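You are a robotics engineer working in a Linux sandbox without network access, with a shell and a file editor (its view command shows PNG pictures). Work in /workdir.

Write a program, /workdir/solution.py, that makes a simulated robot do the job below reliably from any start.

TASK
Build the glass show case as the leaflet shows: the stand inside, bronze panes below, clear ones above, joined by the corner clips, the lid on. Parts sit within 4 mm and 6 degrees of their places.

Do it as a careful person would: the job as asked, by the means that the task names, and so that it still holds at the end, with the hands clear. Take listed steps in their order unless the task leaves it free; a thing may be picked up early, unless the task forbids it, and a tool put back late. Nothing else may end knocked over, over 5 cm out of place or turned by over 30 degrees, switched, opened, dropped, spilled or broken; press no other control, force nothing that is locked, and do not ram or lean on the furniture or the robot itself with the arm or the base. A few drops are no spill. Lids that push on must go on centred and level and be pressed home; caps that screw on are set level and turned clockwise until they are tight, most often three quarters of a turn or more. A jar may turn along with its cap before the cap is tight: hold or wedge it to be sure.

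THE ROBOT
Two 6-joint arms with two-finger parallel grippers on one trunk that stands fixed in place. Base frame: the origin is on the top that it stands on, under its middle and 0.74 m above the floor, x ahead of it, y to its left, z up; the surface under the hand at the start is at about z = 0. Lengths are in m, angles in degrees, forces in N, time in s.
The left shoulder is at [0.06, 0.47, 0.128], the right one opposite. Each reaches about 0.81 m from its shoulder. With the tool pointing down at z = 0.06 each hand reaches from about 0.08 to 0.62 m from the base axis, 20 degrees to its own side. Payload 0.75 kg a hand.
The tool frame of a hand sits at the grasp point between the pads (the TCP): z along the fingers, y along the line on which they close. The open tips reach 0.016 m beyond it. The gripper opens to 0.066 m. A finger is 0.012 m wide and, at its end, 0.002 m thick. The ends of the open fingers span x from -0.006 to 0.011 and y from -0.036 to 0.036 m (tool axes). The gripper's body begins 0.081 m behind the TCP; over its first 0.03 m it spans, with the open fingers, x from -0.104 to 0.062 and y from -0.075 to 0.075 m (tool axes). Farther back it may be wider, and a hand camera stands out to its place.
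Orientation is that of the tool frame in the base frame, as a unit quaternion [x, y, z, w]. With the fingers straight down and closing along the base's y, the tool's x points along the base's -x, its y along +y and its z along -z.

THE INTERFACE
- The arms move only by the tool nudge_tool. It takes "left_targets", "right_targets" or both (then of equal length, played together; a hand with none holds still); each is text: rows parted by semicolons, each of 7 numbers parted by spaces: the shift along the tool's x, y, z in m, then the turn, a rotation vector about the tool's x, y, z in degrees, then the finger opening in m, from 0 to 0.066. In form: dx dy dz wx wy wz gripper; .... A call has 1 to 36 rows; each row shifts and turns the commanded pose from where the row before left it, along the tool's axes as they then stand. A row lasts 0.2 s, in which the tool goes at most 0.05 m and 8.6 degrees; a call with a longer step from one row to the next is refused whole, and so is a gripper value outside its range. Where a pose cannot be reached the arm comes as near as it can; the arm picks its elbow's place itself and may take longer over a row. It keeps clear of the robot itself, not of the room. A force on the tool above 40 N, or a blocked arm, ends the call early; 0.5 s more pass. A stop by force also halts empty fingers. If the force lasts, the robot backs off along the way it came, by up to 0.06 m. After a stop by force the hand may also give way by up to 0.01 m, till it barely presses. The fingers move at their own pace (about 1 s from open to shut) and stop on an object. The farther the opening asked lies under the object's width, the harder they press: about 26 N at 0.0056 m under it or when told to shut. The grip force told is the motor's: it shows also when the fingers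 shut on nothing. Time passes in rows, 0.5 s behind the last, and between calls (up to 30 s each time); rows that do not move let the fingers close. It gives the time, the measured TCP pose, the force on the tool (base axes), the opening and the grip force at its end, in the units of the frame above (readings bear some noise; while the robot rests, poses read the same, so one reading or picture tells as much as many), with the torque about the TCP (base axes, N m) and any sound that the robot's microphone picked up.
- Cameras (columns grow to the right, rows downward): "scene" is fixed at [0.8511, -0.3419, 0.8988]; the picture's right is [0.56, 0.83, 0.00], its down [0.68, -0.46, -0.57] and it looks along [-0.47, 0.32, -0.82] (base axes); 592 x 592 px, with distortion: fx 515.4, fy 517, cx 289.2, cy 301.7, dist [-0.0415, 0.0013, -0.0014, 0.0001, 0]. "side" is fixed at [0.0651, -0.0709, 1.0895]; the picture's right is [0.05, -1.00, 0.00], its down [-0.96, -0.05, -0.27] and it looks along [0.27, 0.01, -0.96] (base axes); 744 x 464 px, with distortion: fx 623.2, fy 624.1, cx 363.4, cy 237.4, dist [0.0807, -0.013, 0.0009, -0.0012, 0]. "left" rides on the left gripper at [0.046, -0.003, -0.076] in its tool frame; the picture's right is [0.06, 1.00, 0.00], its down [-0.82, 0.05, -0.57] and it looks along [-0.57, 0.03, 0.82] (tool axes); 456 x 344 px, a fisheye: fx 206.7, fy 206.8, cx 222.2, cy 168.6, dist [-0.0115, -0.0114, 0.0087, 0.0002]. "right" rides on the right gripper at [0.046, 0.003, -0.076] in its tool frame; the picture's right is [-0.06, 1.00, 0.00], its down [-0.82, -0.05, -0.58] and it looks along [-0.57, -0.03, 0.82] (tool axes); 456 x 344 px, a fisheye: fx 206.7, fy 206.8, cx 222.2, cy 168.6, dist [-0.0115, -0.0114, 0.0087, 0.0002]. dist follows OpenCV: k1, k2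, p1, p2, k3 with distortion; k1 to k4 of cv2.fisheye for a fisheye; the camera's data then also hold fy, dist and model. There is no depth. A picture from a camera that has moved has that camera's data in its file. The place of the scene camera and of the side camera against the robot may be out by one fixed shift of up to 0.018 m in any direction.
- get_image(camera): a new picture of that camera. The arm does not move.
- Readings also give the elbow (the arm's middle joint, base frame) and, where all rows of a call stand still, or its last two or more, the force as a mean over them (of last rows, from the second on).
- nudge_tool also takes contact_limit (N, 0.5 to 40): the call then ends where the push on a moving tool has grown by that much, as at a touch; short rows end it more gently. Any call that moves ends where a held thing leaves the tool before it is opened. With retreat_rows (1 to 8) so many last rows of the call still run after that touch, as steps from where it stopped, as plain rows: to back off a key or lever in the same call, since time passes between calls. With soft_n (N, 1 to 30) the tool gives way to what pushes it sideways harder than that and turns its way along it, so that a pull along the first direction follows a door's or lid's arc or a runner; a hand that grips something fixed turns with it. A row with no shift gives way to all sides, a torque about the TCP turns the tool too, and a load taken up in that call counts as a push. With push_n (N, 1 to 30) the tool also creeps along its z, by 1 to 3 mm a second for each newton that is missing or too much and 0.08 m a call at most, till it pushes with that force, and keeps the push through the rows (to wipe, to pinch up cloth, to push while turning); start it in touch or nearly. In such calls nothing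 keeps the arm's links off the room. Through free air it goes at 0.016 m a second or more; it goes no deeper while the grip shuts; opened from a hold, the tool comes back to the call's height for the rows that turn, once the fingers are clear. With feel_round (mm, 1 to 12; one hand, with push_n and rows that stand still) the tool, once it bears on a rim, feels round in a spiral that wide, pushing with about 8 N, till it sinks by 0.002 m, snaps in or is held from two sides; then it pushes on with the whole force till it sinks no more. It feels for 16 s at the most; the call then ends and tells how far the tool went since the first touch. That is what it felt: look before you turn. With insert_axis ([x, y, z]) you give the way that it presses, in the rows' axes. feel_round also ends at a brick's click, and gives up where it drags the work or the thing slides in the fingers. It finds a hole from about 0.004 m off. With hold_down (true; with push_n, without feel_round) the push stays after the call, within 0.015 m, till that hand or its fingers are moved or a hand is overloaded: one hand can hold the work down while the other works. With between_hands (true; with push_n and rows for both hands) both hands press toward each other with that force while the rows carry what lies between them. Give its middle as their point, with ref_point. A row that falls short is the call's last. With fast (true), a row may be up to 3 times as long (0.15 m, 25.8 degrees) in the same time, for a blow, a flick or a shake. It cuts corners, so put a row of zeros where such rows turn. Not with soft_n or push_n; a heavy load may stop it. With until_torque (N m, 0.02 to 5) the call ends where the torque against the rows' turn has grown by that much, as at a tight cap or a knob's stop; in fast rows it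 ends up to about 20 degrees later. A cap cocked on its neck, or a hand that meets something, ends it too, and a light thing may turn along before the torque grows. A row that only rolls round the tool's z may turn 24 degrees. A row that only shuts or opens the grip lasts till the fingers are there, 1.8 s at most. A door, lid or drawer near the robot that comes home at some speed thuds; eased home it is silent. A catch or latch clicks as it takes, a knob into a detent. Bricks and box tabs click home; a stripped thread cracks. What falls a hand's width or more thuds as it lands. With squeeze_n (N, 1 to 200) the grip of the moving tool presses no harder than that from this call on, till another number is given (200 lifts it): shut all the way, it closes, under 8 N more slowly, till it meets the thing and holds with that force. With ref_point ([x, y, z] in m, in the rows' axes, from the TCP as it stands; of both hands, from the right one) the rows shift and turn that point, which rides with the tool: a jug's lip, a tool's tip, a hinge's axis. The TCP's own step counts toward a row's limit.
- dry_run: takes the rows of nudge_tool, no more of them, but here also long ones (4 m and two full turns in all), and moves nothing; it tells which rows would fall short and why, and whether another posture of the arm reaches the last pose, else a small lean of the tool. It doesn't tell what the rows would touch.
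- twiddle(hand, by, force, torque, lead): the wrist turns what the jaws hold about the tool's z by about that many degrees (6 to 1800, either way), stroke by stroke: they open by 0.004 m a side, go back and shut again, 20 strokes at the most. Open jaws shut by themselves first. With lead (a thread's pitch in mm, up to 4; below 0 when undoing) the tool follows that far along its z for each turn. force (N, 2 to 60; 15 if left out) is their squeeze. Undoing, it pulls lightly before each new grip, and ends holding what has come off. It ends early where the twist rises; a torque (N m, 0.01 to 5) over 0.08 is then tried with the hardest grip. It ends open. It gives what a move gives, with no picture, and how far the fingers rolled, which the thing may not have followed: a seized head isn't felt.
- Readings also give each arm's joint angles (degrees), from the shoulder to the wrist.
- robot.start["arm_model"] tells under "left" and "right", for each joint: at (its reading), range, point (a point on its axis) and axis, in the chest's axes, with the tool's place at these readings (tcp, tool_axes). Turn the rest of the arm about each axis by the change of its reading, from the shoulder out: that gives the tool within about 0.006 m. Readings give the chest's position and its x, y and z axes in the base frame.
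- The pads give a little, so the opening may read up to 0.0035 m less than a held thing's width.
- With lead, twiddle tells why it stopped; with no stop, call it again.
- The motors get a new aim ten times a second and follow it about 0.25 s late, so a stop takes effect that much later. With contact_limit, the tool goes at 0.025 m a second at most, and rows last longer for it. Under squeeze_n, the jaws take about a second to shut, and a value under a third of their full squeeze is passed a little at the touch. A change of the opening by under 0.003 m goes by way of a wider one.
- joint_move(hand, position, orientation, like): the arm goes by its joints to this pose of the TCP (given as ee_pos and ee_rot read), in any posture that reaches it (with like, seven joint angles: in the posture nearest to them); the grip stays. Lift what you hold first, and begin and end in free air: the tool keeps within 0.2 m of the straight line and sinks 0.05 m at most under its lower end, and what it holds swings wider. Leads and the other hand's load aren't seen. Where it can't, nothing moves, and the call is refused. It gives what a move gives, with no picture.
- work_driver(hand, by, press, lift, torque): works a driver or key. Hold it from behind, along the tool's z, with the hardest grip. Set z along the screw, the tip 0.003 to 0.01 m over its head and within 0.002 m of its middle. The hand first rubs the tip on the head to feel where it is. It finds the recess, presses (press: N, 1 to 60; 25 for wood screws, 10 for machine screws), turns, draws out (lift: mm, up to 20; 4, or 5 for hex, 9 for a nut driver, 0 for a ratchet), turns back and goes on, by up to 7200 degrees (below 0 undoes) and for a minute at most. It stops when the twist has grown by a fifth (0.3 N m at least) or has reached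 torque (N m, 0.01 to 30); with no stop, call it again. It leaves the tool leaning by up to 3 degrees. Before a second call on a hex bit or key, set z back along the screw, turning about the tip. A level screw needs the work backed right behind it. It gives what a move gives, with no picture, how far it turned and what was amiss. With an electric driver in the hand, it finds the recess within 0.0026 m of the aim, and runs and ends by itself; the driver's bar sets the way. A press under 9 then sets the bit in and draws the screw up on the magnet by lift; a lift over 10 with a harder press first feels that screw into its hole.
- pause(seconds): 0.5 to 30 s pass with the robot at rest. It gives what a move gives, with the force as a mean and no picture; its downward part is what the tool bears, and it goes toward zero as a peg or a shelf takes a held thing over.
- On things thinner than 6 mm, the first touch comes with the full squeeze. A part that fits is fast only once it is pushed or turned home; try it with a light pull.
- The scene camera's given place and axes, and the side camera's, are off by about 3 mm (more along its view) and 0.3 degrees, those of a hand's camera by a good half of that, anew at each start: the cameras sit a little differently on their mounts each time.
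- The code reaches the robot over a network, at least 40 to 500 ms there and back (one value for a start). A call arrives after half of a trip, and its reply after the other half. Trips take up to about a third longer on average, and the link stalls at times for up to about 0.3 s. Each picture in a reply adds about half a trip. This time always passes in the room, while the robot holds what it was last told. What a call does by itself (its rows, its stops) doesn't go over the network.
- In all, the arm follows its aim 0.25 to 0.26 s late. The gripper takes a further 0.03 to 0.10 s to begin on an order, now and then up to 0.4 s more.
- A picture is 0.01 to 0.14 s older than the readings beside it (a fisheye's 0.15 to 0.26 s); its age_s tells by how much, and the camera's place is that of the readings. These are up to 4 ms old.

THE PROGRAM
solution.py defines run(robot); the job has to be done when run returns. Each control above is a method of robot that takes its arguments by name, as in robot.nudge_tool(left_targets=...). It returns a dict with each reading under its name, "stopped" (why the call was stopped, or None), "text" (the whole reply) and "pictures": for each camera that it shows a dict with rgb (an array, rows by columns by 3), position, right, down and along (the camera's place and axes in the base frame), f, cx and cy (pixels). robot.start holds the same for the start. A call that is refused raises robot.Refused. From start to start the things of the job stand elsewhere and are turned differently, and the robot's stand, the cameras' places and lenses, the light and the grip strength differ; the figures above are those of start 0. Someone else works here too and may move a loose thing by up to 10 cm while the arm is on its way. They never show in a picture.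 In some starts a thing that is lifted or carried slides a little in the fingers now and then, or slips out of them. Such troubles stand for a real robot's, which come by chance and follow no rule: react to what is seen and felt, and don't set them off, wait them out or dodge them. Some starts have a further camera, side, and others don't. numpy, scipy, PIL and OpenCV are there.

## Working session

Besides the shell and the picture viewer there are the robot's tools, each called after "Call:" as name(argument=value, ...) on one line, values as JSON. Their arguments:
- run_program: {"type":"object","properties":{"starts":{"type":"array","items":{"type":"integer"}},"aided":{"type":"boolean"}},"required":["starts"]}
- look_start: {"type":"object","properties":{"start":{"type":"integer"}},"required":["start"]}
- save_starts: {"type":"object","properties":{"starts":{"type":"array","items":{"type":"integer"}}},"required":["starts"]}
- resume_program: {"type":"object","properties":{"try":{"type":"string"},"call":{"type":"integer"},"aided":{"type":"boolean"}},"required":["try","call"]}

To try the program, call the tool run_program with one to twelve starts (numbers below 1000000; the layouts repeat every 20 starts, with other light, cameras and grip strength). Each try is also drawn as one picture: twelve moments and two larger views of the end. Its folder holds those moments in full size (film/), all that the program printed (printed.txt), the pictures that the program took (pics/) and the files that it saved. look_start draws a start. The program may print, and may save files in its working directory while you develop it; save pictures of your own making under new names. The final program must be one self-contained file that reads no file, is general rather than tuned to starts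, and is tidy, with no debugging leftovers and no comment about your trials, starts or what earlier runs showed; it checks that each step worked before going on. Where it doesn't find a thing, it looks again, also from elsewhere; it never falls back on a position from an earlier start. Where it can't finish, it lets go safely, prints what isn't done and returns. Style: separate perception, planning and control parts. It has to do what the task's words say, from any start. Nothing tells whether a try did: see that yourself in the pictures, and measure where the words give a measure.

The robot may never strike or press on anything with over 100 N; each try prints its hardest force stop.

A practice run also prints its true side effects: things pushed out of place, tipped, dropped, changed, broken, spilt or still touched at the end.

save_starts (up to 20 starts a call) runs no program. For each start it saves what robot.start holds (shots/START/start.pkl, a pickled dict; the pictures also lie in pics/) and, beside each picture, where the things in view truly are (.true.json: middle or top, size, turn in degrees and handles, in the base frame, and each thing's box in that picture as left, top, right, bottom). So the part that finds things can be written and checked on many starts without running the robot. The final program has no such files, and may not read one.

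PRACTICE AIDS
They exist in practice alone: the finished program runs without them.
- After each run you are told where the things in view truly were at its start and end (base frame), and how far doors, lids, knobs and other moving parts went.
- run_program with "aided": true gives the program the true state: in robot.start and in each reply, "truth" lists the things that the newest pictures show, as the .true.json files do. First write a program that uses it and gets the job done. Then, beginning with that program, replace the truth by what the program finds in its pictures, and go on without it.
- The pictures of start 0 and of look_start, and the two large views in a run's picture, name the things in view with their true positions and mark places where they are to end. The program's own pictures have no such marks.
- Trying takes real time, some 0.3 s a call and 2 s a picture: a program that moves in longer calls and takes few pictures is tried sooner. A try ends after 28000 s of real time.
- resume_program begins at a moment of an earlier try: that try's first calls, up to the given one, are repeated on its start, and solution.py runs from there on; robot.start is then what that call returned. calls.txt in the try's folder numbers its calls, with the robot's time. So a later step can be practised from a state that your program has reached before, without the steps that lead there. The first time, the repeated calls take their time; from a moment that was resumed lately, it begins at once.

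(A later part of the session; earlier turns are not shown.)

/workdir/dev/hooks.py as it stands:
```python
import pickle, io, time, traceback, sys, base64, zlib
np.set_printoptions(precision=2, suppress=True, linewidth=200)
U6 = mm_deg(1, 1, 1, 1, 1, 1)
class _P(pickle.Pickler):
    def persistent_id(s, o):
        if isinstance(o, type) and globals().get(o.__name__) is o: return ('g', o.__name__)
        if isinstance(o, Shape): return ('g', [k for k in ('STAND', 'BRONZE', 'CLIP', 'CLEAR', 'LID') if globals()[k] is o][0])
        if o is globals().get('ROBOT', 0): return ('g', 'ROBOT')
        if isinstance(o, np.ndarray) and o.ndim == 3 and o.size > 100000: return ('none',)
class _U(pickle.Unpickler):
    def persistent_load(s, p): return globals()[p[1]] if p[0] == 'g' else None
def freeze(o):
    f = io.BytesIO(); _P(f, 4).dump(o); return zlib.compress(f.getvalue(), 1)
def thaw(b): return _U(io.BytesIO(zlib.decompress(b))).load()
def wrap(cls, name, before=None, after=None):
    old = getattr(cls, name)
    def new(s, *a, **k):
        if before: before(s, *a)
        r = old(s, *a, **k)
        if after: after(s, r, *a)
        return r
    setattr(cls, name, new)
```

```bash
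cd /workdir; cat src/70_control.py
```

```text
# ======================================================================================
# Control
# ======================================================================================

class Lag:
    """How far an arm's joints stay off their aims; it is learnt on the way.

    For each joint the terms are: a constant, sag under weight, friction, and friction that grows with weight.
    """

    USUAL = np.radians([(0, 0, 0.15, 0), (-0.17, -0.2, 0.42, 0.13), (0, -0.13, 0.1, 0.08),
                        (0, -0.7, 0.11, 0), (0, -0.6, 0.13, 0), (0, -0.5, 0.13, 0)])
    SPREAD = np.radians([(0.03, 0, 0.05, 0), (0.15, 0.1, 0.2, 0.08), (0.15, 0.06, 0.15, 0.06),
                         (0.04, 0.3, 0.04, 0), (0.04, 0.3, 0.04, 0), (0.04, 0, 0.04, 0)])
    NOISE = np.radians([0.12, 0.16, 0.22, 0.2, 0.25, 0.2])

    def __init__(self, arm):
        self.arm, self.terms, self.covariance = arm, self.USUAL, self.SPREAD[..., None] ** 2 * np.eye(4)

    def factors(self, joints, heading):
        weight = self.arm.weight(joints)
        return np.stack(np.broadcast_arrays(1, weight, heading, heading * np.abs(weight)), 1)

    def aim_for(self, joints, heading=0):
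        """What the motors must be told for the joints to stop at these angles when they come with this heading."""
        return joints + (self.factors(joints, heading) * self.terms).sum(1)

    def learn(self, aim, joints, heading, moved):
        factors = self.factors(joints, heading) * moved[:, None]
        leverage = np.einsum("jab,jb->ja", self.covariance, factors)
        gain = leverage / ((leverage * factors).sum(1) + self.NOISE ** 2)[:, None]
        self.terms = self.terms + gain * np.clip(aim - self.aim_for(joints, heading), -1.2 * DEG, 1.2 * DEG)[:, None]
        self.covariance = self.covariance - gain[..., None] * leverage[:, None] + (0.12 * self.SPREAD[..., None]) ** 2 * np.eye(4)


class Hand:
    """One arm with its gripper: sends it along joint paths, making up for sag and friction."""

    WAIST, SHOULDER, ELBOW, ROLL = np.eye(6)[[0, 1, 2, 5]]

    def __init__(self, robot, side, base, hands):
        self.robot, self.side, self.hands = robot, side, hands
        self.arm = Arm(side, robot.start)
        self.model = Calibration(self.arm, base)
        self.part = self.hold = self.grip = None
        self.read(robot.start)
        self.aim, self.opening = self.joints, WIDE_OPEN
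        self.heading, self.lag = np.zeros(6), Lag(self.arm)
        self.lens = View(robot.start["pictures"][side])
        self.lens.blockers = self.in_own_sight(WIDE_OPEN)

    def read(self, reply):
        self.joints, self.width = self.arm.read(reply), reply[self.side + "_width"]
        self.carry()

    def carry(self):
        if self.part is not None and self.part.holder is self:
            self.part.pose = self.tool() @ self.hold

    def tool(self):
        return self.model.tool(self.joints)

    def outline(self, joints=None):
        links = self.model.links(self.joints if joints is None else joints)
        return union([outline(links, self.width), TURRET.at(links[0])])

    def in_own_sight(self, width):
        """The parts of the hand that its camera sees, in the camera's frame."""
        return union([fingers(round(width / MM)), RAIL]).at(inverse(self.model.seat()))

    def grasp(self, part, grip, pose):
        """Notes that a part, at about this pose, is in the hand; the pads let it only slide and turn between them."""
        pad, actual = grip.tool @ shift(*PAD), inverse(pose) @ self.tool() @ shift(*PAD)
        if part.shape.round_grip:
            pad = turn(EZ, np.arctan2(actual[1, 1], actual[0, 1]) - np.arctan2(pad[1, 1], pad[0, 1])) @ pad
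        slip = motion_of(inverse(pad) @ actual) * (1, 0, 1, 0, 1, 0)
        self.part, self.grip, self.hold = part, grip, inverse(pad @ motion(slip) @ shift(*-PAD))
        part.holder, part.racked = self, False
        self.carry()

    def feels(self, grip):
        """Whether the opening is that of fingers shut on a part with this grip."""
        return max(MM, grip.width - 4.5 * MM) < self.width < grip.width + 2.5 * MM

    def close_on(self, part, grip, error=np.eye(4)):
        """Shuts the fingers on a part; error is how this hand's reckoning differs from that of the part's pose."""
        opening, pose = self.opening, error @ part.pose
        self.set_opening(0, 2)
        if not self.feels(grip):
            self.set_opening(opening)
            raise Trouble(f"the fingers missed the {part.shape.name}")
        self.grasp(part, grip, pose)

    def release(self, play):
        if self.part is not None and self.part.holder is self:
            self.part.holder = None
        self.part = None
        self.set_opening(max(self.opening, self.width + 2 * MM + play))

    def spread_of_part(self):
        return spread_about(self.part.pose, self.tool() @ shift(*PAD), self.part.shape.in_hand)

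    def present_grip(self):
        return Grip(inverse(self.hold), self.grip.width)

    def take_reply(self, reply):
        for hand in self.hands:
            hand.read(reply)

    def synchronise(self):
        """Sets the commanded pose, which the rows build on, to a known one where the hand stands."""
        aim = self.lag.aim_for(self.joints)
        pose = self.arm.tool(aim)
        like = np.insert(np.degrees(aim * self.arm.signs), 2, 0)
        try:
            self.take_reply(self.robot.joint_move(hand=self.side, position=pose[:3, 3].tolist(), like=like.tolist(),
                                                  orientation=Rotation.from_matrix(pose[:3, :3]).as_quat().tolist()))
        except self.robot.Refused:
            aim = self.joints
        self.aim, self.heading = aim, np.zeros(6)

    def send(self, aims):
        """Plays one row for each aim."""
        for first in range(0, len(aims), 36):
            poses = [self.arm.tool(aim) for aim in [self.aim] + aims[first:first + 36]]
            steps = [motion_of(inverse(one) @ other) / np.repeat([1, DEG], 3) for one, other in zip(poses, poses[1:])]
            rows = "; ".join(" ".join(f"{value:.7f}" for value in [*step, self.opening]) for step in steps)
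            try:
                reply = self.robot.nudge_tool(**{self.side + "_targets": rows})
            except self.robot.Refused as refusal:
                self.synchronise()
                raise Trouble(f"the {self.side} arm refused a move: {refusal}") from refusal
            self.aim = aims[first:first + 36][-1]
            self.take_reply(reply)
            if reply["stopped"] or "out of reach" in reply["text"]:
                self.synchronise()
                raise Trouble(f"the {self.side} arm: {reply['stopped'] or 'out of reach'}")

    def play(self, path, free):
        """Goes through postures, one for each row; in free air it learns how far the joints fall short."""
        aims, run = [], np.zeros(6)
        for before, joints in zip([self.joints] + path, path):
            step = joints - before
            run = step + run * (run * step >= 0)
            self.heading = np.clip(self.heading + step / (0.06 * DEG), -1, 1)
            aims += [self.lag.aim_for(each, self.heading) for each in ((joints,) if aims else (before, joints))]
        self.send(aims + aims[-1:])
        if free:
            self.lag.learn(self.aim, self.joints, self.heading, np.abs(run) > 0.5 * DEG)

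    def follow(self, waypoints):
        """Goes through joint waypoints in free air, easing in and out at each."""
        path = [self.joints]
        for waypoint in waypoints:
            path += self.leg(path[-1], waypoint)
        self.play(path[1:], True)

    def leg(self, start, end):
        """Rows between two postures that keep well within what a row may move."""
        count = 1
        while True:
            shares = np.linspace(0, 1, count + 1)
            shares = shares - 0.6 * np.sin(2 * np.pi * shares) / (2 * np.pi) * min(1, 6 / count)
            path = [start + share * (end - start) for share in shares]
            poses = [self.arm.tool(joints) for joints in path]
            steps = np.array([offset(one, other) for one, other in zip(poses, poses[1:])])
            excess = (np.linalg.norm(steps.reshape(-1, 2, 3), axis=2) / (0.036, 7.5 * DEG)).max()
            if excess <= 1:
                return path[1:]
            count = max(count + 1, int(count * excess))

    def glide(self, tools, pace=4 * MM, free=False):
        """Goes in straight lines through tool poses."""
        path = []
        for before, tool in zip([self.tool()] + tools, tools):
            step = offset(before, tool)
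            count = int(max(np.linalg.norm(step[:3]), 0.1 * np.linalg.norm(step[3:])) / pace) + 1
            path += [self.model.solve(nudged(before, step * share / count)) for share in range(1, count + 1)]
        if any(joints is None for joints in path):
            raise Trouble(f"the {self.side} arm cannot reach that far")
        self.play(path, free)

    def reach(self, tools, tolerance, pace=6 * MM):
        """Glides through tool poses in free air, and once or twice more to the last while the pads are not there."""
        self.glide(tools, pace, True)
        for _ in range(2):
            if np.linalg.norm(self.misses(tools[-1], PAD)) > tolerance:
                self.glide(tools[-1:], pace, True)

    def misses(self, tool, points, joints=None):
        """How far points of the tool frame are from where they would be at a tool pose."""
        return apply(tool, points) - apply(self.model.tool(self.joints if joints is None else joints), points)

    def nearest(self, tool, points):
        """The joints that bring points of the tool frame nearest to their goals while the elbow stays as it is."""
        joints, moving = self.joints.copy(), self.ELBOW == 0
        weights = 1 / (np.array([0.15, 0.15, 0.6]) * MM * np.sqrt(len(points)))
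        for _ in range(3):
            jacobian = np.kron(np.eye(2), self.model.base()[:3, :3]) @ self.arm.jacobian(joints)[:, moving]
            rows = weights[:, None] * swing(points @ tool[:3, :3].T) @ jacobian
            wanted = np.r_[(self.misses(tool, points, joints) * weights).ravel(), offset(self.model.tool(joints), tool)[3:] / DEG]
            joints[moving] += np.linalg.lstsq(np.r_[rows.reshape(-1, 5), jacobian[3:] / DEG], wanted, rcond=None)[0]
        return joints

    def astray(self, tool, points):
        """How far sideways of their goals a stroke of the shoulder alone would take the points."""
        goal = self.nearest(tool, points)
        stroked = self.joints + self.SHOULDER * (goal - self.joints)
        return np.linalg.norm(self.misses(self.model.tool(goal), points, stroked)[:, :2], axis=1).max()

    def line_up(self, tool, points, tolerance):
        """Sets the wrist and waist so that a stroke of the shoulder alone takes the points to their goals.

        Shoulder and elbow have much friction and rest meanwhile. The wrist takes no small steps, so it gets a jolt.
        """
        trim, light = np.zeros(6), 1 - self.SHOULDER - self.ELBOW
        for attempt in range(4):
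            if self.astray(tool, points) < tolerance * (1 + 0.2 * attempt):
                return
            step = light * (self.nearest(tool, points) - self.joints)
            self.heading = self.ROLL + self.WAIST * np.clip(self.heading + step / (0.03 * DEG), -1, 1)
            goal = self.joints + step
            aim = self.lag.aim_for(goal, self.heading * (1 - 0.5 * self.WAIST)) + trim
            self.send([aim - 5 * DEG * self.ROLL] + [aim] * 3)
            trim = 0.5 * trim + 0.4 * light * np.clip(goal - self.joints, -0.4 * DEG, 0.4 * DEG)

    def stroke(self, height, point):
        """Lowers a point of the tool frame to a height with the shoulder alone."""
        now, lower = (apply(self.model.tool(self.joints + step * self.SHOULDER), point)[2] for step in (0, DEG))
        angle = (height - now) / (lower - now) * DEG
        taken_up = self.aim + self.SHOULDER * (self.lag.aim_for(self.joints, 1) - self.aim)
        self.send([taken_up + share * angle * self.SHOULDER for share in (0, 0.3, 0.6, 0.85, 1, 1)])
        self.heading = np.where(self.SHOULDER, 1, self.heading)

    def set_opening(self, opening, rows=1):
        self.opening = float(np.clip(opening, 0, WIDE_OPEN))
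        self.send([self.aim] * rows)
```

```bash
cd /workdir; cat src/80_job.py; cat dev/mk.sh; cat dev/det2.py; cat dev/vlib.py
```

```text
class Crew:
    """Takes the two hands through free air, and takes pictures with them."""

    def __init__(self, robot):
        base = locate_robot(robot)
        self.world, self.hands = World(base), []
        self.hands += [Hand(robot, side, base, self.hands) for side in SIDES]
        self.sight = Sight(robot, self.world, self.hands)

    def other(self, hand):
        return self.hands[1 - self.hands.index(hand)]

    def obstacles(self, hand):
        return union([self.world.obstacles([hand.part]), self.other(hand).outline()])

    def room(self, hand):
        load = None if hand.part is None else hand.part.shape.body.at(hand.hold)
        return Room(hand, self.obstacles(hand), max(hand.width, hand.opening), load)

    def go(self, hand, choices, insist=True):
        """Takes the arm to the first of some postures to which there is a way."""
        room = self.room(hand)
        for joints in itertools.islice((joints for joints in choices if joints is not None), 6):
            route = room.route(hand.joints, joints)
            if route is not None:
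                return hand.follow(route)
        if insist and self.other(hand).part is None and self.park(self.other(hand)):
            return self.go(hand, choices, False)
        raise Trouble(f"there is no free way for the {hand.side} arm")

    def park(self, hand):
        """Takes an arm out of the way; tells whether it had to move."""
        parked = np.radians([-5 if hand.side == "left" else 5, -35, 125, 0, 80, 0])
        moving = travel(hand.joints, parked) > 0.02
        if moving:
            self.go(hand, [parked], False)
        return moving

    def make_way(self, hand, tools):
        """Parks the other arm unless it is well clear of this one at all these tool poses."""
        other = self.other(hand)
        postures = [joints for joints in map(hand.model.solve, tools) if joints is not None]
        if any(hand.outline(joints).gaps(other.outline()).min() < 35 * MM for joints in postures):
            self.park(other)

    def rise_clear(self, hand):
        for _ in range(3):
            if self.room(hand).clearance(hand.joints) < 6 * MM:
                hand.glide([raised(hand.tool(), 22 * MM)])

    def inspect(self, spots):
        """Pictures of some spots on one side of the case, each from another direction."""
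        hand, views = self.hands[int(spots[0][1] < 0)], []
        hand.opening = WIDE_OPEN
        for x, y in spots:
            target = np.array([x, y, 0.03])
            ways = vantages(hand, self.room(hand), target, (0.22, 0.28), (50, 66, 84), 12)
            ways = [(effort + sameness(target, hand.model.camera(joints), [view.pose for view in views]), joints)
                    for effort, joints in ways]
            if ways:
                self.go(hand, [joints for _, joints in cheapest_first(ways)])
                views.append(self.sight.look(hand))
        return views

    def explore(self):
        """Calibrates both arms over the bench, and finds the loose parts at the board's two ends."""
        for hand in self.hands:
            hand.synchronise()
            self.sight.look(hand)
        views = []
        for hand, side in zip(self.hands, (1, -1)):
            self.park(self.other(hand))
            views += self.inspect([(0.02, 0.14 * side)])
            views += self.inspect([(x, 0.36 * side) for x in (0.13, 0, 0.06)])
        find_missing(self.sight, views)

    def search(self):
        """Looks for the missing parts: where one was last seen, and then all over the table."""
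        near = self.world.last_seen[:2]
        spots = sorted(corners((-0.16, 0.04, 0.24), (-0.46, -0.28, -0.09, 0.09, 0.28, 0.46)), key=lambda spot: np.linalg.norm(spot - near))
        for spot in [near] + spots[:None if any(shape.rests for shape in self.world.lacking()) else 3]:
            with contextlib.suppress(Trouble):
                find_missing(self.sight, self.inspect([spot] * 3))
            if not self.world.lacking():
                return
        raise Hopeless(f"a {self.world.lacking()[0].name} cannot be found")


# ======================================================================================
# The job
# ======================================================================================

class Builder(Crew):
    """Does the leaflet's steps, checks each, and goes on after those that fail."""

    HOVER = 7 * MM
    PATIENCE = 16

    def fetch(self, part, hand, grip):
        """Picks a part up, after a last look at it from just above."""
        hand.opening = opening_for(part.shape, grip)
        rise = headroom(part.top(), part.pose @ grip.tool, hand.opening)
        self.make_way(hand, [raised(part.pose @ grip.tool, height) for height in (0, 0.06)])
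        self.go(hand, [posture(hand, raised(part.pose @ grip.tool, rise))])
        view = self.sight.look(hand)
        pose = confirm(self.sight, view, part)
        gone = [part] if pose is None else vanished(self.sight, view, self.world.lying_near(part))
        if gone:
            self.world.forget(gone[0])
            raise Trouble(f"the {gone[0].shape.name} is not where it was")
        part.pose = pose
        tool = pose @ grip.tool
        hand.reach([raised(tool, rise - 8 * MM), tool], 2 * MM)
        try:
            hand.close_on(part, grip)
        except Trouble:
            self.world.forget(part)
            raise
        hand.reach([raised(hand.tool(), LIFT)], 6 * MM, 7 * MM)
        self.measure_held(hand, [self.sight.look(hand)], {})

    def pass_over(self, part, passing, taker, grip):
        """Hands a part from one hand to the other in mid-air."""
        giver = passing.giver
        self.make_way(giver, [passing.pose @ inverse(giver.hold)])
        self.go(giver, [posture(giver, passing.pose @ inverse(giver.hold))])
        self.measure_held(giver, [self.sight.look(giver)], {})
        taker.opening = opening_for(part.shape, grip)
        self.go(taker, [posture(taker, part.pose @ grip.tool @ shift(0, 0, -STAND_OFF))])
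        view = self.sight.look(taker)
        spread = spread_about(part.pose, part.pose @ grip.tool, mm_deg(2.5, 2.5, 2.5, 1.2, 1.2, 1.2))
        found = self.sight.measure([view], {part: (part.pose, spread)}, 16)[part]
        if found.support < 0.15:
            raise Trouble(f"the {taker.side} hand does not see the {part.shape.name} that it is to take")
        error = found.pose @ inverse(part.pose)
        try:
            taker.reach([found.pose @ grip.tool @ shift(0, 0, -back) for back in (STAND_OFF - 10 * MM, 0)], 2 * MM)
            taker.close_on(part, grip, error)
        finally:
            free = giver if part.holder is taker else taker
            free.release(part.shape.play + 6 * MM)
            free.glide([free.tool() @ shift(0, 0, -STAND_OFF)], 6 * MM)

    def guesses(self, hand, place):
        """Where the parts that will bear the held one are taken to be, and how surely."""
        return {part: (part.place, np.diag(part.shape.slack)) for part, _ in self.world.bearers(hand.part.shape, place)}

    def measure_held(self, hand, views, others):
        """Measures how the part lies in the hand, whose own picture comes first, and some other parts along with it."""
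        part = hand.part
        findings = measure_in_hand(self.sight, views, hand, others)
        for each, found in findings.items():
            each.pose = found.pose
        hand.hold = inverse(hand.tool()) @ part.pose
        return findings

    def watch(self, hand, pose, unlike=()):
        """Brings the other hand's camera to where it best sees the held part come to a pose; gives its pose."""
        watcher, part, camera = self.other(hand), hand.part, hand.model.camera(hand.joints)
        opaque = [part.solid()] if part.shape.opaque else []
        hiders = union([self.world.hiders([part]), fingers(round(hand.width / MM)).at(hand.tool())] + opaque)
        guesses = {part: (part.pose, hand.spread_of_part()), **self.guesses(hand, pose)}
        doubts = [(each.shape, at, np.linalg.inv(spread @ spread.T) + 0.3 * hand.lens.information(camera, each.shape, at, hiders))
                  for each, (at, spread) in guesses.items()]
        low = hand.model.solve(pose @ inverse(hand.hold))
        room = Room(watcher, union([self.obstacles(watcher), hand.outline(low)]), WIDE_OPEN)
        watcher.opening = WIDE_OPEN
        mouth = apply(raised(pose, part.shape.depth), part.shape.keys)
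        self.go(watcher, watching(watcher, room, union([hiders, hand.outline()]), mouth, doubts, unlike))
        return watcher.model.camera(watcher.joints)

    def survey(self, hand, place):
        """Measures the held part and its bearers with both hands' cameras; gives the pose in which it will sit."""
        views = [self.sight.look(each) for each in (hand, self.other(hand))]
        self.measure_held(hand, views, self.guesses(hand, place))
        return self.world.seat_for(hand.part.shape, place)

    def line_up(self, hand, place, entry):
        """Brings the held part over its opening, ready for the stroke; gives its seat as last seen."""
        seat = self.survey(hand, place)
        for _ in range(3):
            tool, keys = seat @ entry.touch @ inverse(hand.hold), apply(hand.hold, hand.part.shape.keys)
            far = np.abs(hand.misses(raised(tool, self.HOVER), keys)).max() > 3 * MM
            if far:
                hand.glide([raised(tool, self.HOVER)], free=True)
            hand.line_up(tool, keys, 0.6 * MM)
            if not far:
                break
            seat = self.survey(hand, place)
        return seat

    def enter(self, hand, place, seat, entry):
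        """Takes the held part into its opening and presses it home; tells whether it sits."""
        part, shape = hand.part, hand.part.shape
        middle = shape.keys.mean(0)
        hand.stroke(apply(seat @ entry.touch, middle)[2] - entry.dip, apply(hand.hold, middle))
        if entry.path:
            hand.glide([seat @ pose @ inverse(hand.hold) for pose in entry.path], 3 * MM)
        if part.height_over(seat) > shape.depth - 4 * MM:
            return False
        hand.glide([raised(seat, -2.5 * MM) @ inverse(hand.hold)], 3 * MM)
        return part.height_over(self.survey(hand, place)) < 2 * MM

    def true_up(self, hand, place):
        """Brings a seated part, and with it those that bear it, upright and over its place."""
        part, push = hand.part, np.zeros(6)
        for _ in range(3):
            if part.sideways_of(place) < part.shape.leeway:
                break
            push = 0.5 * (push + offset(part.pose, place) * (1, 1, 0, 0, 0, 1))
            hand.glide([nudged(raised(place, -1.5 * MM), push) @ inverse(hand.hold)], 2 * MM)
            self.survey(hand, place)

    def insert(self, hand, place):
        """Puts the held part into a place, trying in several ways and watching from more than one side."""
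        shape, cameras = hand.part.shape, []
        hover = raised(place @ shape.entry(0).touch, self.HOVER + 2 * MM) @ inverse(hand.hold)
        self.make_way(hand, [raised(hover, height) for height in (-0.02, 0.04)])
        self.go(hand, [posture(hand, raised(hover, 20 * MM))])
        hand.glide([hover], 6 * MM, True)
        for attempt in range(6):
            if attempt % 2 == 0:
                cameras.append(self.watch(hand, place, cameras))
            entry = shape.entry(attempt)
            seat = self.line_up(hand, place, entry)
            if self.enter(hand, place, seat, entry):
                return self.true_up(hand, place)
            clear = raised(seat, shape.depth + self.HOVER) @ inverse(hand.hold)
            hand.glide([raised(hand.tool(), clear[2, 3] - hand.tool()[2, 3] + 4 * MM),
                        raised(seat @ shape.entry(attempt + 1).touch, self.HOVER) @ inverse(hand.hold)], free=True)
        hand.part.tired = True
        raise Trouble(f"the {shape.name} would not go in")

    def set_down(self, hand, pose):
        """Lowers the held part until it bears on the board or the table."""
        self.go(hand, [posture(hand, raised(pose @ inverse(hand.hold), LIFT))])
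        self.measure_held(hand, [self.sight.look(hand)], {})
        hand.reach([raised(pose @ inverse(hand.hold), 6 * MM)], 2 * MM)
        hand.glide([raised(pose @ inverse(hand.hold), -2 * MM)], 3 * MM)
        hand.part.pose = shift(*(hand.part.pose - pose)[:2, 3], 0) @ pose

    def let_go(self, hand):
        part = hand.part
        hand.release(part.shape.play)
        hand.reach([raised(hand.tool(), headroom(part.top(), hand.tool(), hand.opening))], 6 * MM, 7 * MM)

    def check(self, part):
        """Looks with both hands at a part that was just built in; if it does not sit, it is to be taken again."""
        views = [self.sight.look(hand) for hand in self.hands]
        found = self.sight.measure(views, {part: (part.pose, np.diag(2 * part.shape.slack))})[part]
        part.pose = found.pose
        if found.support < 0.15:
            self.world.forget(part)
            raise Trouble(f"the {part.shape.name} has left its place")

    def deliver(self, part, transfer):
        hand = transfer.hand
        if transfer.final or not part.shape.rests:
            self.insert(hand, transfer.goal)
            part.place, part.racked = (transfer.goal, False) if transfer.final else (None, True)
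        else:
            self.set_down(hand, transfer.goal)
        self.let_go(hand)
        if transfer.final:
            self.check(part)

    def advance(self, shape):
        """Moves one part: one of the shape that comes next, or one that is still held and has to be put away."""
        held = [hand.part for hand in self.hands if hand.part is not None]
        if held and (held[0].tired or held[0].shape is not shape or self.world.lacking()):
            part, transfer = held[0], Planner(self.world, self.hands, held[0]).put_away()
            if transfer.hand is None:
                raise Trouble(f"there is no place to put the {part.shape.name} down")
            part.tired = False
            return self.deliver(part, transfer)
        if self.world.lacking():
            return self.search()
        part, transfer = choose(self.world, self.hands, held or self.world.spare(shape))
        try:
            if not held:
                self.fetch(part, *(transfer.passing[:2] if transfer.passing else transfer[1:3]))
            if transfer.passing:
                self.pass_over(part, transfer.passing, transfer.hand, transfer.grip)
            self.deliver(part, transfer)
        except Trouble:
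            part.failures.append(transfer)
            raise

    def recover(self):
        """Notes what the hands no longer hold, and lifts them clear."""
        for hand in self.hands:
            if hand.part is not None and not hand.feels(hand.grip):
                self.world.forget(hand.part)
                hand.release(0.02)
            self.rise_clear(hand)

    def build(self):
        self.explore()
        for _ in range(self.PATIENCE):
            try:
                self.recover()
                while (shape := self.world.next_shape()) is not None:
                    self.advance(shape)
                return
            except Trouble as trouble:
                print(f"Setback: {trouble}.")
        raise Hopeless("too many steps have failed")

    def finish(self):
        """Puts down whatever is still held, and takes both hands away from the work."""
        with contextlib.suppress(Trouble):
            self.recover()
        for hand in self.hands:
            if hand.part is not None:
                with contextlib.suppress(Trouble):
                    hand.part.tired = True
                    self.advance(hand.part.shape)
        for hand in self.hands:
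            with contextlib.suppress(Trouble):
                self.park(hand)


def run(robot):
    builder = None
    try:
        builder = Builder(robot)
        builder.build()
    except (Trouble, Hopeless) as reason:
        print(f"Giving up: {reason}.")
    if builder is not None:
        builder.finish()
    left = [(shape, builder.world.open_places(shape) if builder else shape.places) for shape in BUILD_ORDER]
    left = [f"{len(places)} x {shape.name}" for shape, places in left if places]
    print("Not built in: " + ", ".join(left) + "." if left else "The show case is built.")
#!/bin/bash
# usage: mk.sh extra1.py extra2.py ...
cd /workdir; cat src/*.py dev/hooks.py "$@" dev/logger.py > solution.py; python3 -c "
import ast;ast.parse(open('solution.py').read())"
# usage: det2.py pattern : detection benchmark on explore views and search triples of the views sets
exec(open('dev/vlib.py').read())
if os.environ.get('X'): exec(os.environ['X'])
NAMES={'clip':'corner clip','stand':'display stand','lid':'case lid'}
def verdict(p,T):
    shape=p.shape;c=apply(p.pose,(shape.solid.points.max(0)+shape.solid.points.min(0))/2)
    ts=[t for t in T if t['name']==NAMES[shape.name]]
    if not ts: return None,'FALSE'
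    t=min(ts,key=lambda t:np.linalg.norm(t['centre']-c));e=np.linalg.norm(t['centre']-c)
    tilt=np.degrees(np.arccos(abs(p.pose[2,2])));ok=e<.005 and abs(tilt-min(t['tilt'],180-t['tilt']))<12
    if ok and shape is CLIP and t['tilt']==0: ok=shape.apart(p.pose,upright(t))<.005
    return t,'ok' if ok else 'WRONG(%.0fmm r%d)'%(e/MM,p.rest()) if e<.025 else 'FALSE'
MER=[]
wrap(Search,'judge',None,lambda s,r,*a:MER.append(r))
tot=collections.Counter()
for name,L,items in viewsets(sys.argv[1]):
    tr=open('runs/%s/trace.txt'%name).read().split('\n');by={i:(S,v,T) for i,S,v,T in items}
    groups=[[i for i in by if i<=22][1:]]
    for l in tr:
        if l.endswith(' search'):
            k=int(l.split()[0]);g=[i for i in by if k<i<=k+9][:3]
            if len(g)==3 and len(groups)<int(os.environ.get('G',4)): groups.append(g)
    for g in groups:
        S=by[g[-1]][0];V=[refill(by[i][1],L) for i in g];T={(t['name'],*t['centre'].round(2)):t for i in g for t in by[i][2] if t['centre'][2]<.055}.values()
        S.world.parts=[p for p in S.world.parts if p.racked or p.place is not None];n0=len(S.world.parts);t0=time.time()
        C=[Clues(v,S.world.known()) for v in V];o=[];hit=[]
        for shape in (LID,STAND,CLIP):
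            while S.world.lacks(shape):
                MER.clear();p=Search(S,C,shape).best();m=sorted((r[0] for r in MER),reverse=True)[:2]
                if p is None:
                    if m: o.append('(%s rej %.2f)'%(shape.name,m[0]))
                    break
                S.world.parts.append(p);t,w=verdict(p,T);hit.append(t);tot[w[:5]]+=1
                o.append('%s %s %s'%(shape.name[0],w,'/'.join('%.2f'%x for x in m)))
                for c in C: c.cover(p.solid())
        for t in T:
            if t['name'] in NAMES.values() and not any(t is h for h in hit):
                n=sum(bool(v.sees(t['centre'][None])[0]) and np.linalg.norm(v.pose[:3,3]-t['centre'])<.36 for v in V)
                if n>=2: o.append('MISSED %s %s seen %d'%(t['name'],(t['centre']/MM).round(),n));tot['miss']+=1
        print(name[-3:],g[0],' | '.join(o),'%.0fs'%(time.time()-t0),flush=True)
print(dict(tot))
exec(open('dev/lib.py').read())
ROBOT=None
def viewsets(pattern='*'):
    for f in sorted(glob.glob('dev/views/%s.pkl'%pattern)):
        name=f.split('/')[-1][:-4];L=load('runs/'+name);items=[]
        for i,b,T in pickle.load(open(f,'rb')):
            S,v=thaw(b);items.append((i,S,v,T))
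        yield name,L,items
def mask_of(v,body):
    m=np.zeros(v.size[::-1],np.uint8)
    for piece in np.split(body.points,body.first_points[1:]):
        u=v.project(piece)
        if np.abs(u).max()<2000: cv2.fillConvexPoly(m,cv2.convexHull((u*16).astype(np.int32)),1,shift=4)
    return m
def upright(t): return shift(*t['centre'])@turn(EZ,(t['yaw']+180)*DEG)@shift(-.009,-.009,0)
```

```bash
cd /workdir; cat dev/crops.py; cat dev/lib.py; cat dev/bench.py; ls dev/views
```

```text
# usage: crops.py name:first:x,y ... : crops of a clip in a group of views, with evidence
exec(open('dev/vlib.py').read())
ims=[]
for a in sys.argv[1:]:
    n,k,xy=a.split(':');k=int(k);xy=np.array(eval(xy))*MM
    (name,L,items),=viewsets('*'+n);g=[it for it in items if k<=it[0]<=(22 if k<22 else k+8) and it[2].hand.side=='left'][:4];row=[];row2=[]
    for i,S,v,T in g:
        refill(v,L);t=min((t for it in g for t in it[3] if 'clip' in t['name']),key=lambda t:np.linalg.norm(t['centre'][:2]-xy))
        S.world.parts=[p for p in S.world.parts if p.racked or p.place is not None];E=Clues(v,S.world.known()).evidence(CLIP)
        u=v.project(t['centre'][None])[0];M=np.float32([[3.5,0,105-3.5*u[0]],[0,3.5,105-3.5*u[1]]])
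        im=cv2.warpAffine((255*(v.rgb.clip(0,255)/255)**.8).astype(np.uint8),M,(210,210),flags=cv2.INTER_CUBIC);cv2.putText(im,f'{n}:{i}',(2,12),0,.4,(255,0,0))
        row.append(im);row2.append(cv2.warpAffine((np.dstack([E[...,0].clip(0,1),1-E[...,1],(-E[...,0]).clip(0,1)*.5])*255).astype(np.uint8),M,(210,210)))
    z=[np.zeros((210,210,3),np.uint8)]*(4-len(row));ims+=row+z+row2+z
save('v/a.png',ims,8)
import os; os.environ["OMP_NUM_THREADS"]="1"; os.environ["OPENBLAS_NUM_THREADS"]="1"
import glob,pickle,time,sys
for f in sorted(glob.glob('/workdir/src/*.py')): exec(compile(open(f).read(),f,'exec'))
exec(open('/workdir/dev/hooks.py').read())
def save(name,imgs,cols=2):
    h=max(i.shape[0] for i in imgs);w=max(i.shape[1] for i in imgs);rows=(len(imgs)+cols-1)//cols
    W=np.zeros((rows*h,cols*w,3),np.uint8)
    for k,i in enumerate(imgs): W[k//cols*h:k//cols*h+i.shape[0],k%cols*w:k%cols*w+i.shape[1]]=i
    cv2.imwrite(name,W[...,::-1])
def show(view,fit=None,scale=2,gamma=.7,crop=None,pts=None):
    img=cv2.resize((255*(view.rgb.clip(0,255)/255)**gamma).astype(np.uint8),None,fx=scale,fy=scale,interpolation=cv2.INTER_CUBIC)
    def dot(u,col):
        u=(u+.5)*scale-.5
        if np.abs(u).max()<5000: cv2.circle(img,(int(u[0]*16),int(u[1]*16)),14 if scale>1.5 else 9,col,-1,cv2.LINE_AA,4)
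    if fit is not None:
        k=0
        for p in fit.probes:
            n=len(p.points)
            if p.view is view:
                mv=(fit.offsets-fit.misses)[k:k+n,0]; hit=(fit.strengths*np.exp(-.5*(fit.misses/.9)**2))[k:k+n].max(1,initial=0)
                for u,h in zip(p.pixels+mv[:,None]*p.normals,hit): dot(u,(0,80,255) if h>.4 else (255,0,0))
            k+=n
    if pts is not None:
        for u in view.project(pts): dot(u,(255,0,255))
    if crop is not None:
        x0,y0,x1,y1=[int(c*scale) for c in crop]; img=img[max(y0,0):y1,max(x0,0):x1]
    return img
def tool_of(r,h): return frame(Rotation.from_quat(r[h+'_ee_rot']).as_matrix(),r[h+'_ee_pos'])

def load(run):
    run=rundir(run)
    L=pickle.load(open(run+'/log.pkl','rb'))
    for n,k,r,t in L:
        for p in (r.get('pictures') or {}).values(): p['rgb']=cv2.imdecode(p['rgb'],-1)
    return L
def rectify(v,T,us,vs,step,grid,gamma=.5):
    a,b=np.meshgrid(np.arange(*us,step),np.arange(*vs,step));u=v.project(apply(T,np.stack([a,b,a*0],-1)*MM))
    im=(255*(v.colours(u,v.rgb).clip(0,255)/255)**gamma*v.inside(u,0)[...,None]).astype(np.uint8)
    for g in range(-2000,2000,grid):
        if us[0]<=g<us[1]: c=int((g-us[0])/step);im[::4,c]=(255,0,0);cv2.putText(im,str(g),(c+1,10),0,.35,(255,0,0))
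        if vs[0]<=g<vs[1]: c=int((g-vs[0])/step);im[c,::4]=(255,0,0);cv2.putText(im,str(g),(0,c-1),0,.35,(255,0,0))
    return im

import json
def rundir(run):
    if isinstance(run,str) and ':' in run: return '/workdir/runs/%03d_start%s'%(int(run.split(':')[0]),run.split(':')[1])
    return sorted(glob.glob('/workdir/runs/%03d_*'%run))[0] if not isinstance(run,str) else run
def snaps(run): return pickle.load(open(rundir(run)+'/snaps.pkl','rb'))
class Replay:
    def __init__(s,L,i=0): s.L,s.i,s.start=L,i,L[0][2]
    def get_image(s,camera):
        s.i+=1;assert s.L[s.i][0]=='get_image',s.L[s.i][0];return s.L[s.i][2]
def refill(v,L):
    c=L[v.index][1]['camera'];w=View(L[v.index][2]['pictures'][c],v.gains if hasattr(v,'gains') else white_balance(start_of(3)['pictures'][c]));v.rgb,v.smooth=w.rgb,w.smooth;return v
FITS=[]
wrap(Fit,'__init__',None,lambda s,*a:(FITS.append(s),FITS.__delitem__(slice(0,-20))))
def start_of(n): return pickle.load(open(f'/workdir/shots/{n}/start.pkl','rb'))
def truth_of(n): return [t for f in glob.glob(f'/workdir/shots/{n}/pics/*.true.json') for t in json.load(open(f))['things']]
# collects all two-view measure calls with truth -> list of cases
exec(open('dev/lib.py').read())
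TR={'stand':'display stand','clip':'corner clip','lid':'case lid'}
CEN={'stand':(0,0,.034),'clip':(.009,.009,0),'lid':(0,0,.0215)}
def cases(run,kinds=None,step=1):
    global ROBOT
    L=load(run);pl=np.array([t for l in L for t in (l[2].get('truth') or []) if t['name']=='case plinth'][0]['centre'])*(1,1,0)
    for tag,i,b in [s for s in snaps(run) if s[0]=='measure'][::step]:
        ROBOT=Replay(L,i);S,views,guesses,*rest=thaw(b)
        if len(views)!=2 or any(v.hand is None for v in views) or views[0].hand is views[1].hand: continue
        first=next(iter(guesses))
        if kinds and first.shape.name not in kinds: continue
        T=[t for v in views for t in (L[v.index][2].get('truth') or [])]
        def true(p,pose):
            c=apply(pose,CEN.get(p.shape.name,(0,0,.0545)));ts=[t for t in T if t['name']==TR.get(p.shape.name,p.shape.name)]
            if not ts: return None
            t=min(ts,key=lambda t:np.linalg.norm(np.array(t['centre'])-pl-c));return np.array(t['centre'])-pl,c,t
        yield i,L,S,views,guesses,rest,true
if __name__=='__main__':
    import collections
    st=collections.defaultdict(list)
    for run in sorted(glob.glob('runs/018_*')):
        for i,L,S,views,guesses,rest,true in cases(run):
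            held=next(iter(guesses))
            if held.holder is None: continue
            for p in list(guesses)[1:]:
                r=true(p,p.place)
                if r: st[held.shape.name,p.shape.name].append(np.r_[p.place[:3,:3].T@(r[0]-r[1])/MM,r[2]['tilt']%90 if r[2]['tilt']%90<45 else 90-r[2]['tilt']%90])
    for k,v in st.items():
        v=np.array(v);print(k,len(v),'rms',np.sqrt((v**2).mean(0)),'mean',v.mean(0),'p95',np.percentile(abs(v),95,0),'max',abs(v).max(0))
018_start300.pkl
018_start301.pkl
018_start302.pkl
018_start303.pkl
018_start304.pkl
018_start305.pkl
018_start306.pkl
018_start308.pkl
018_start309.pkl
018_start310.pkl
018_start312.pkl
018_start319.pkl
```

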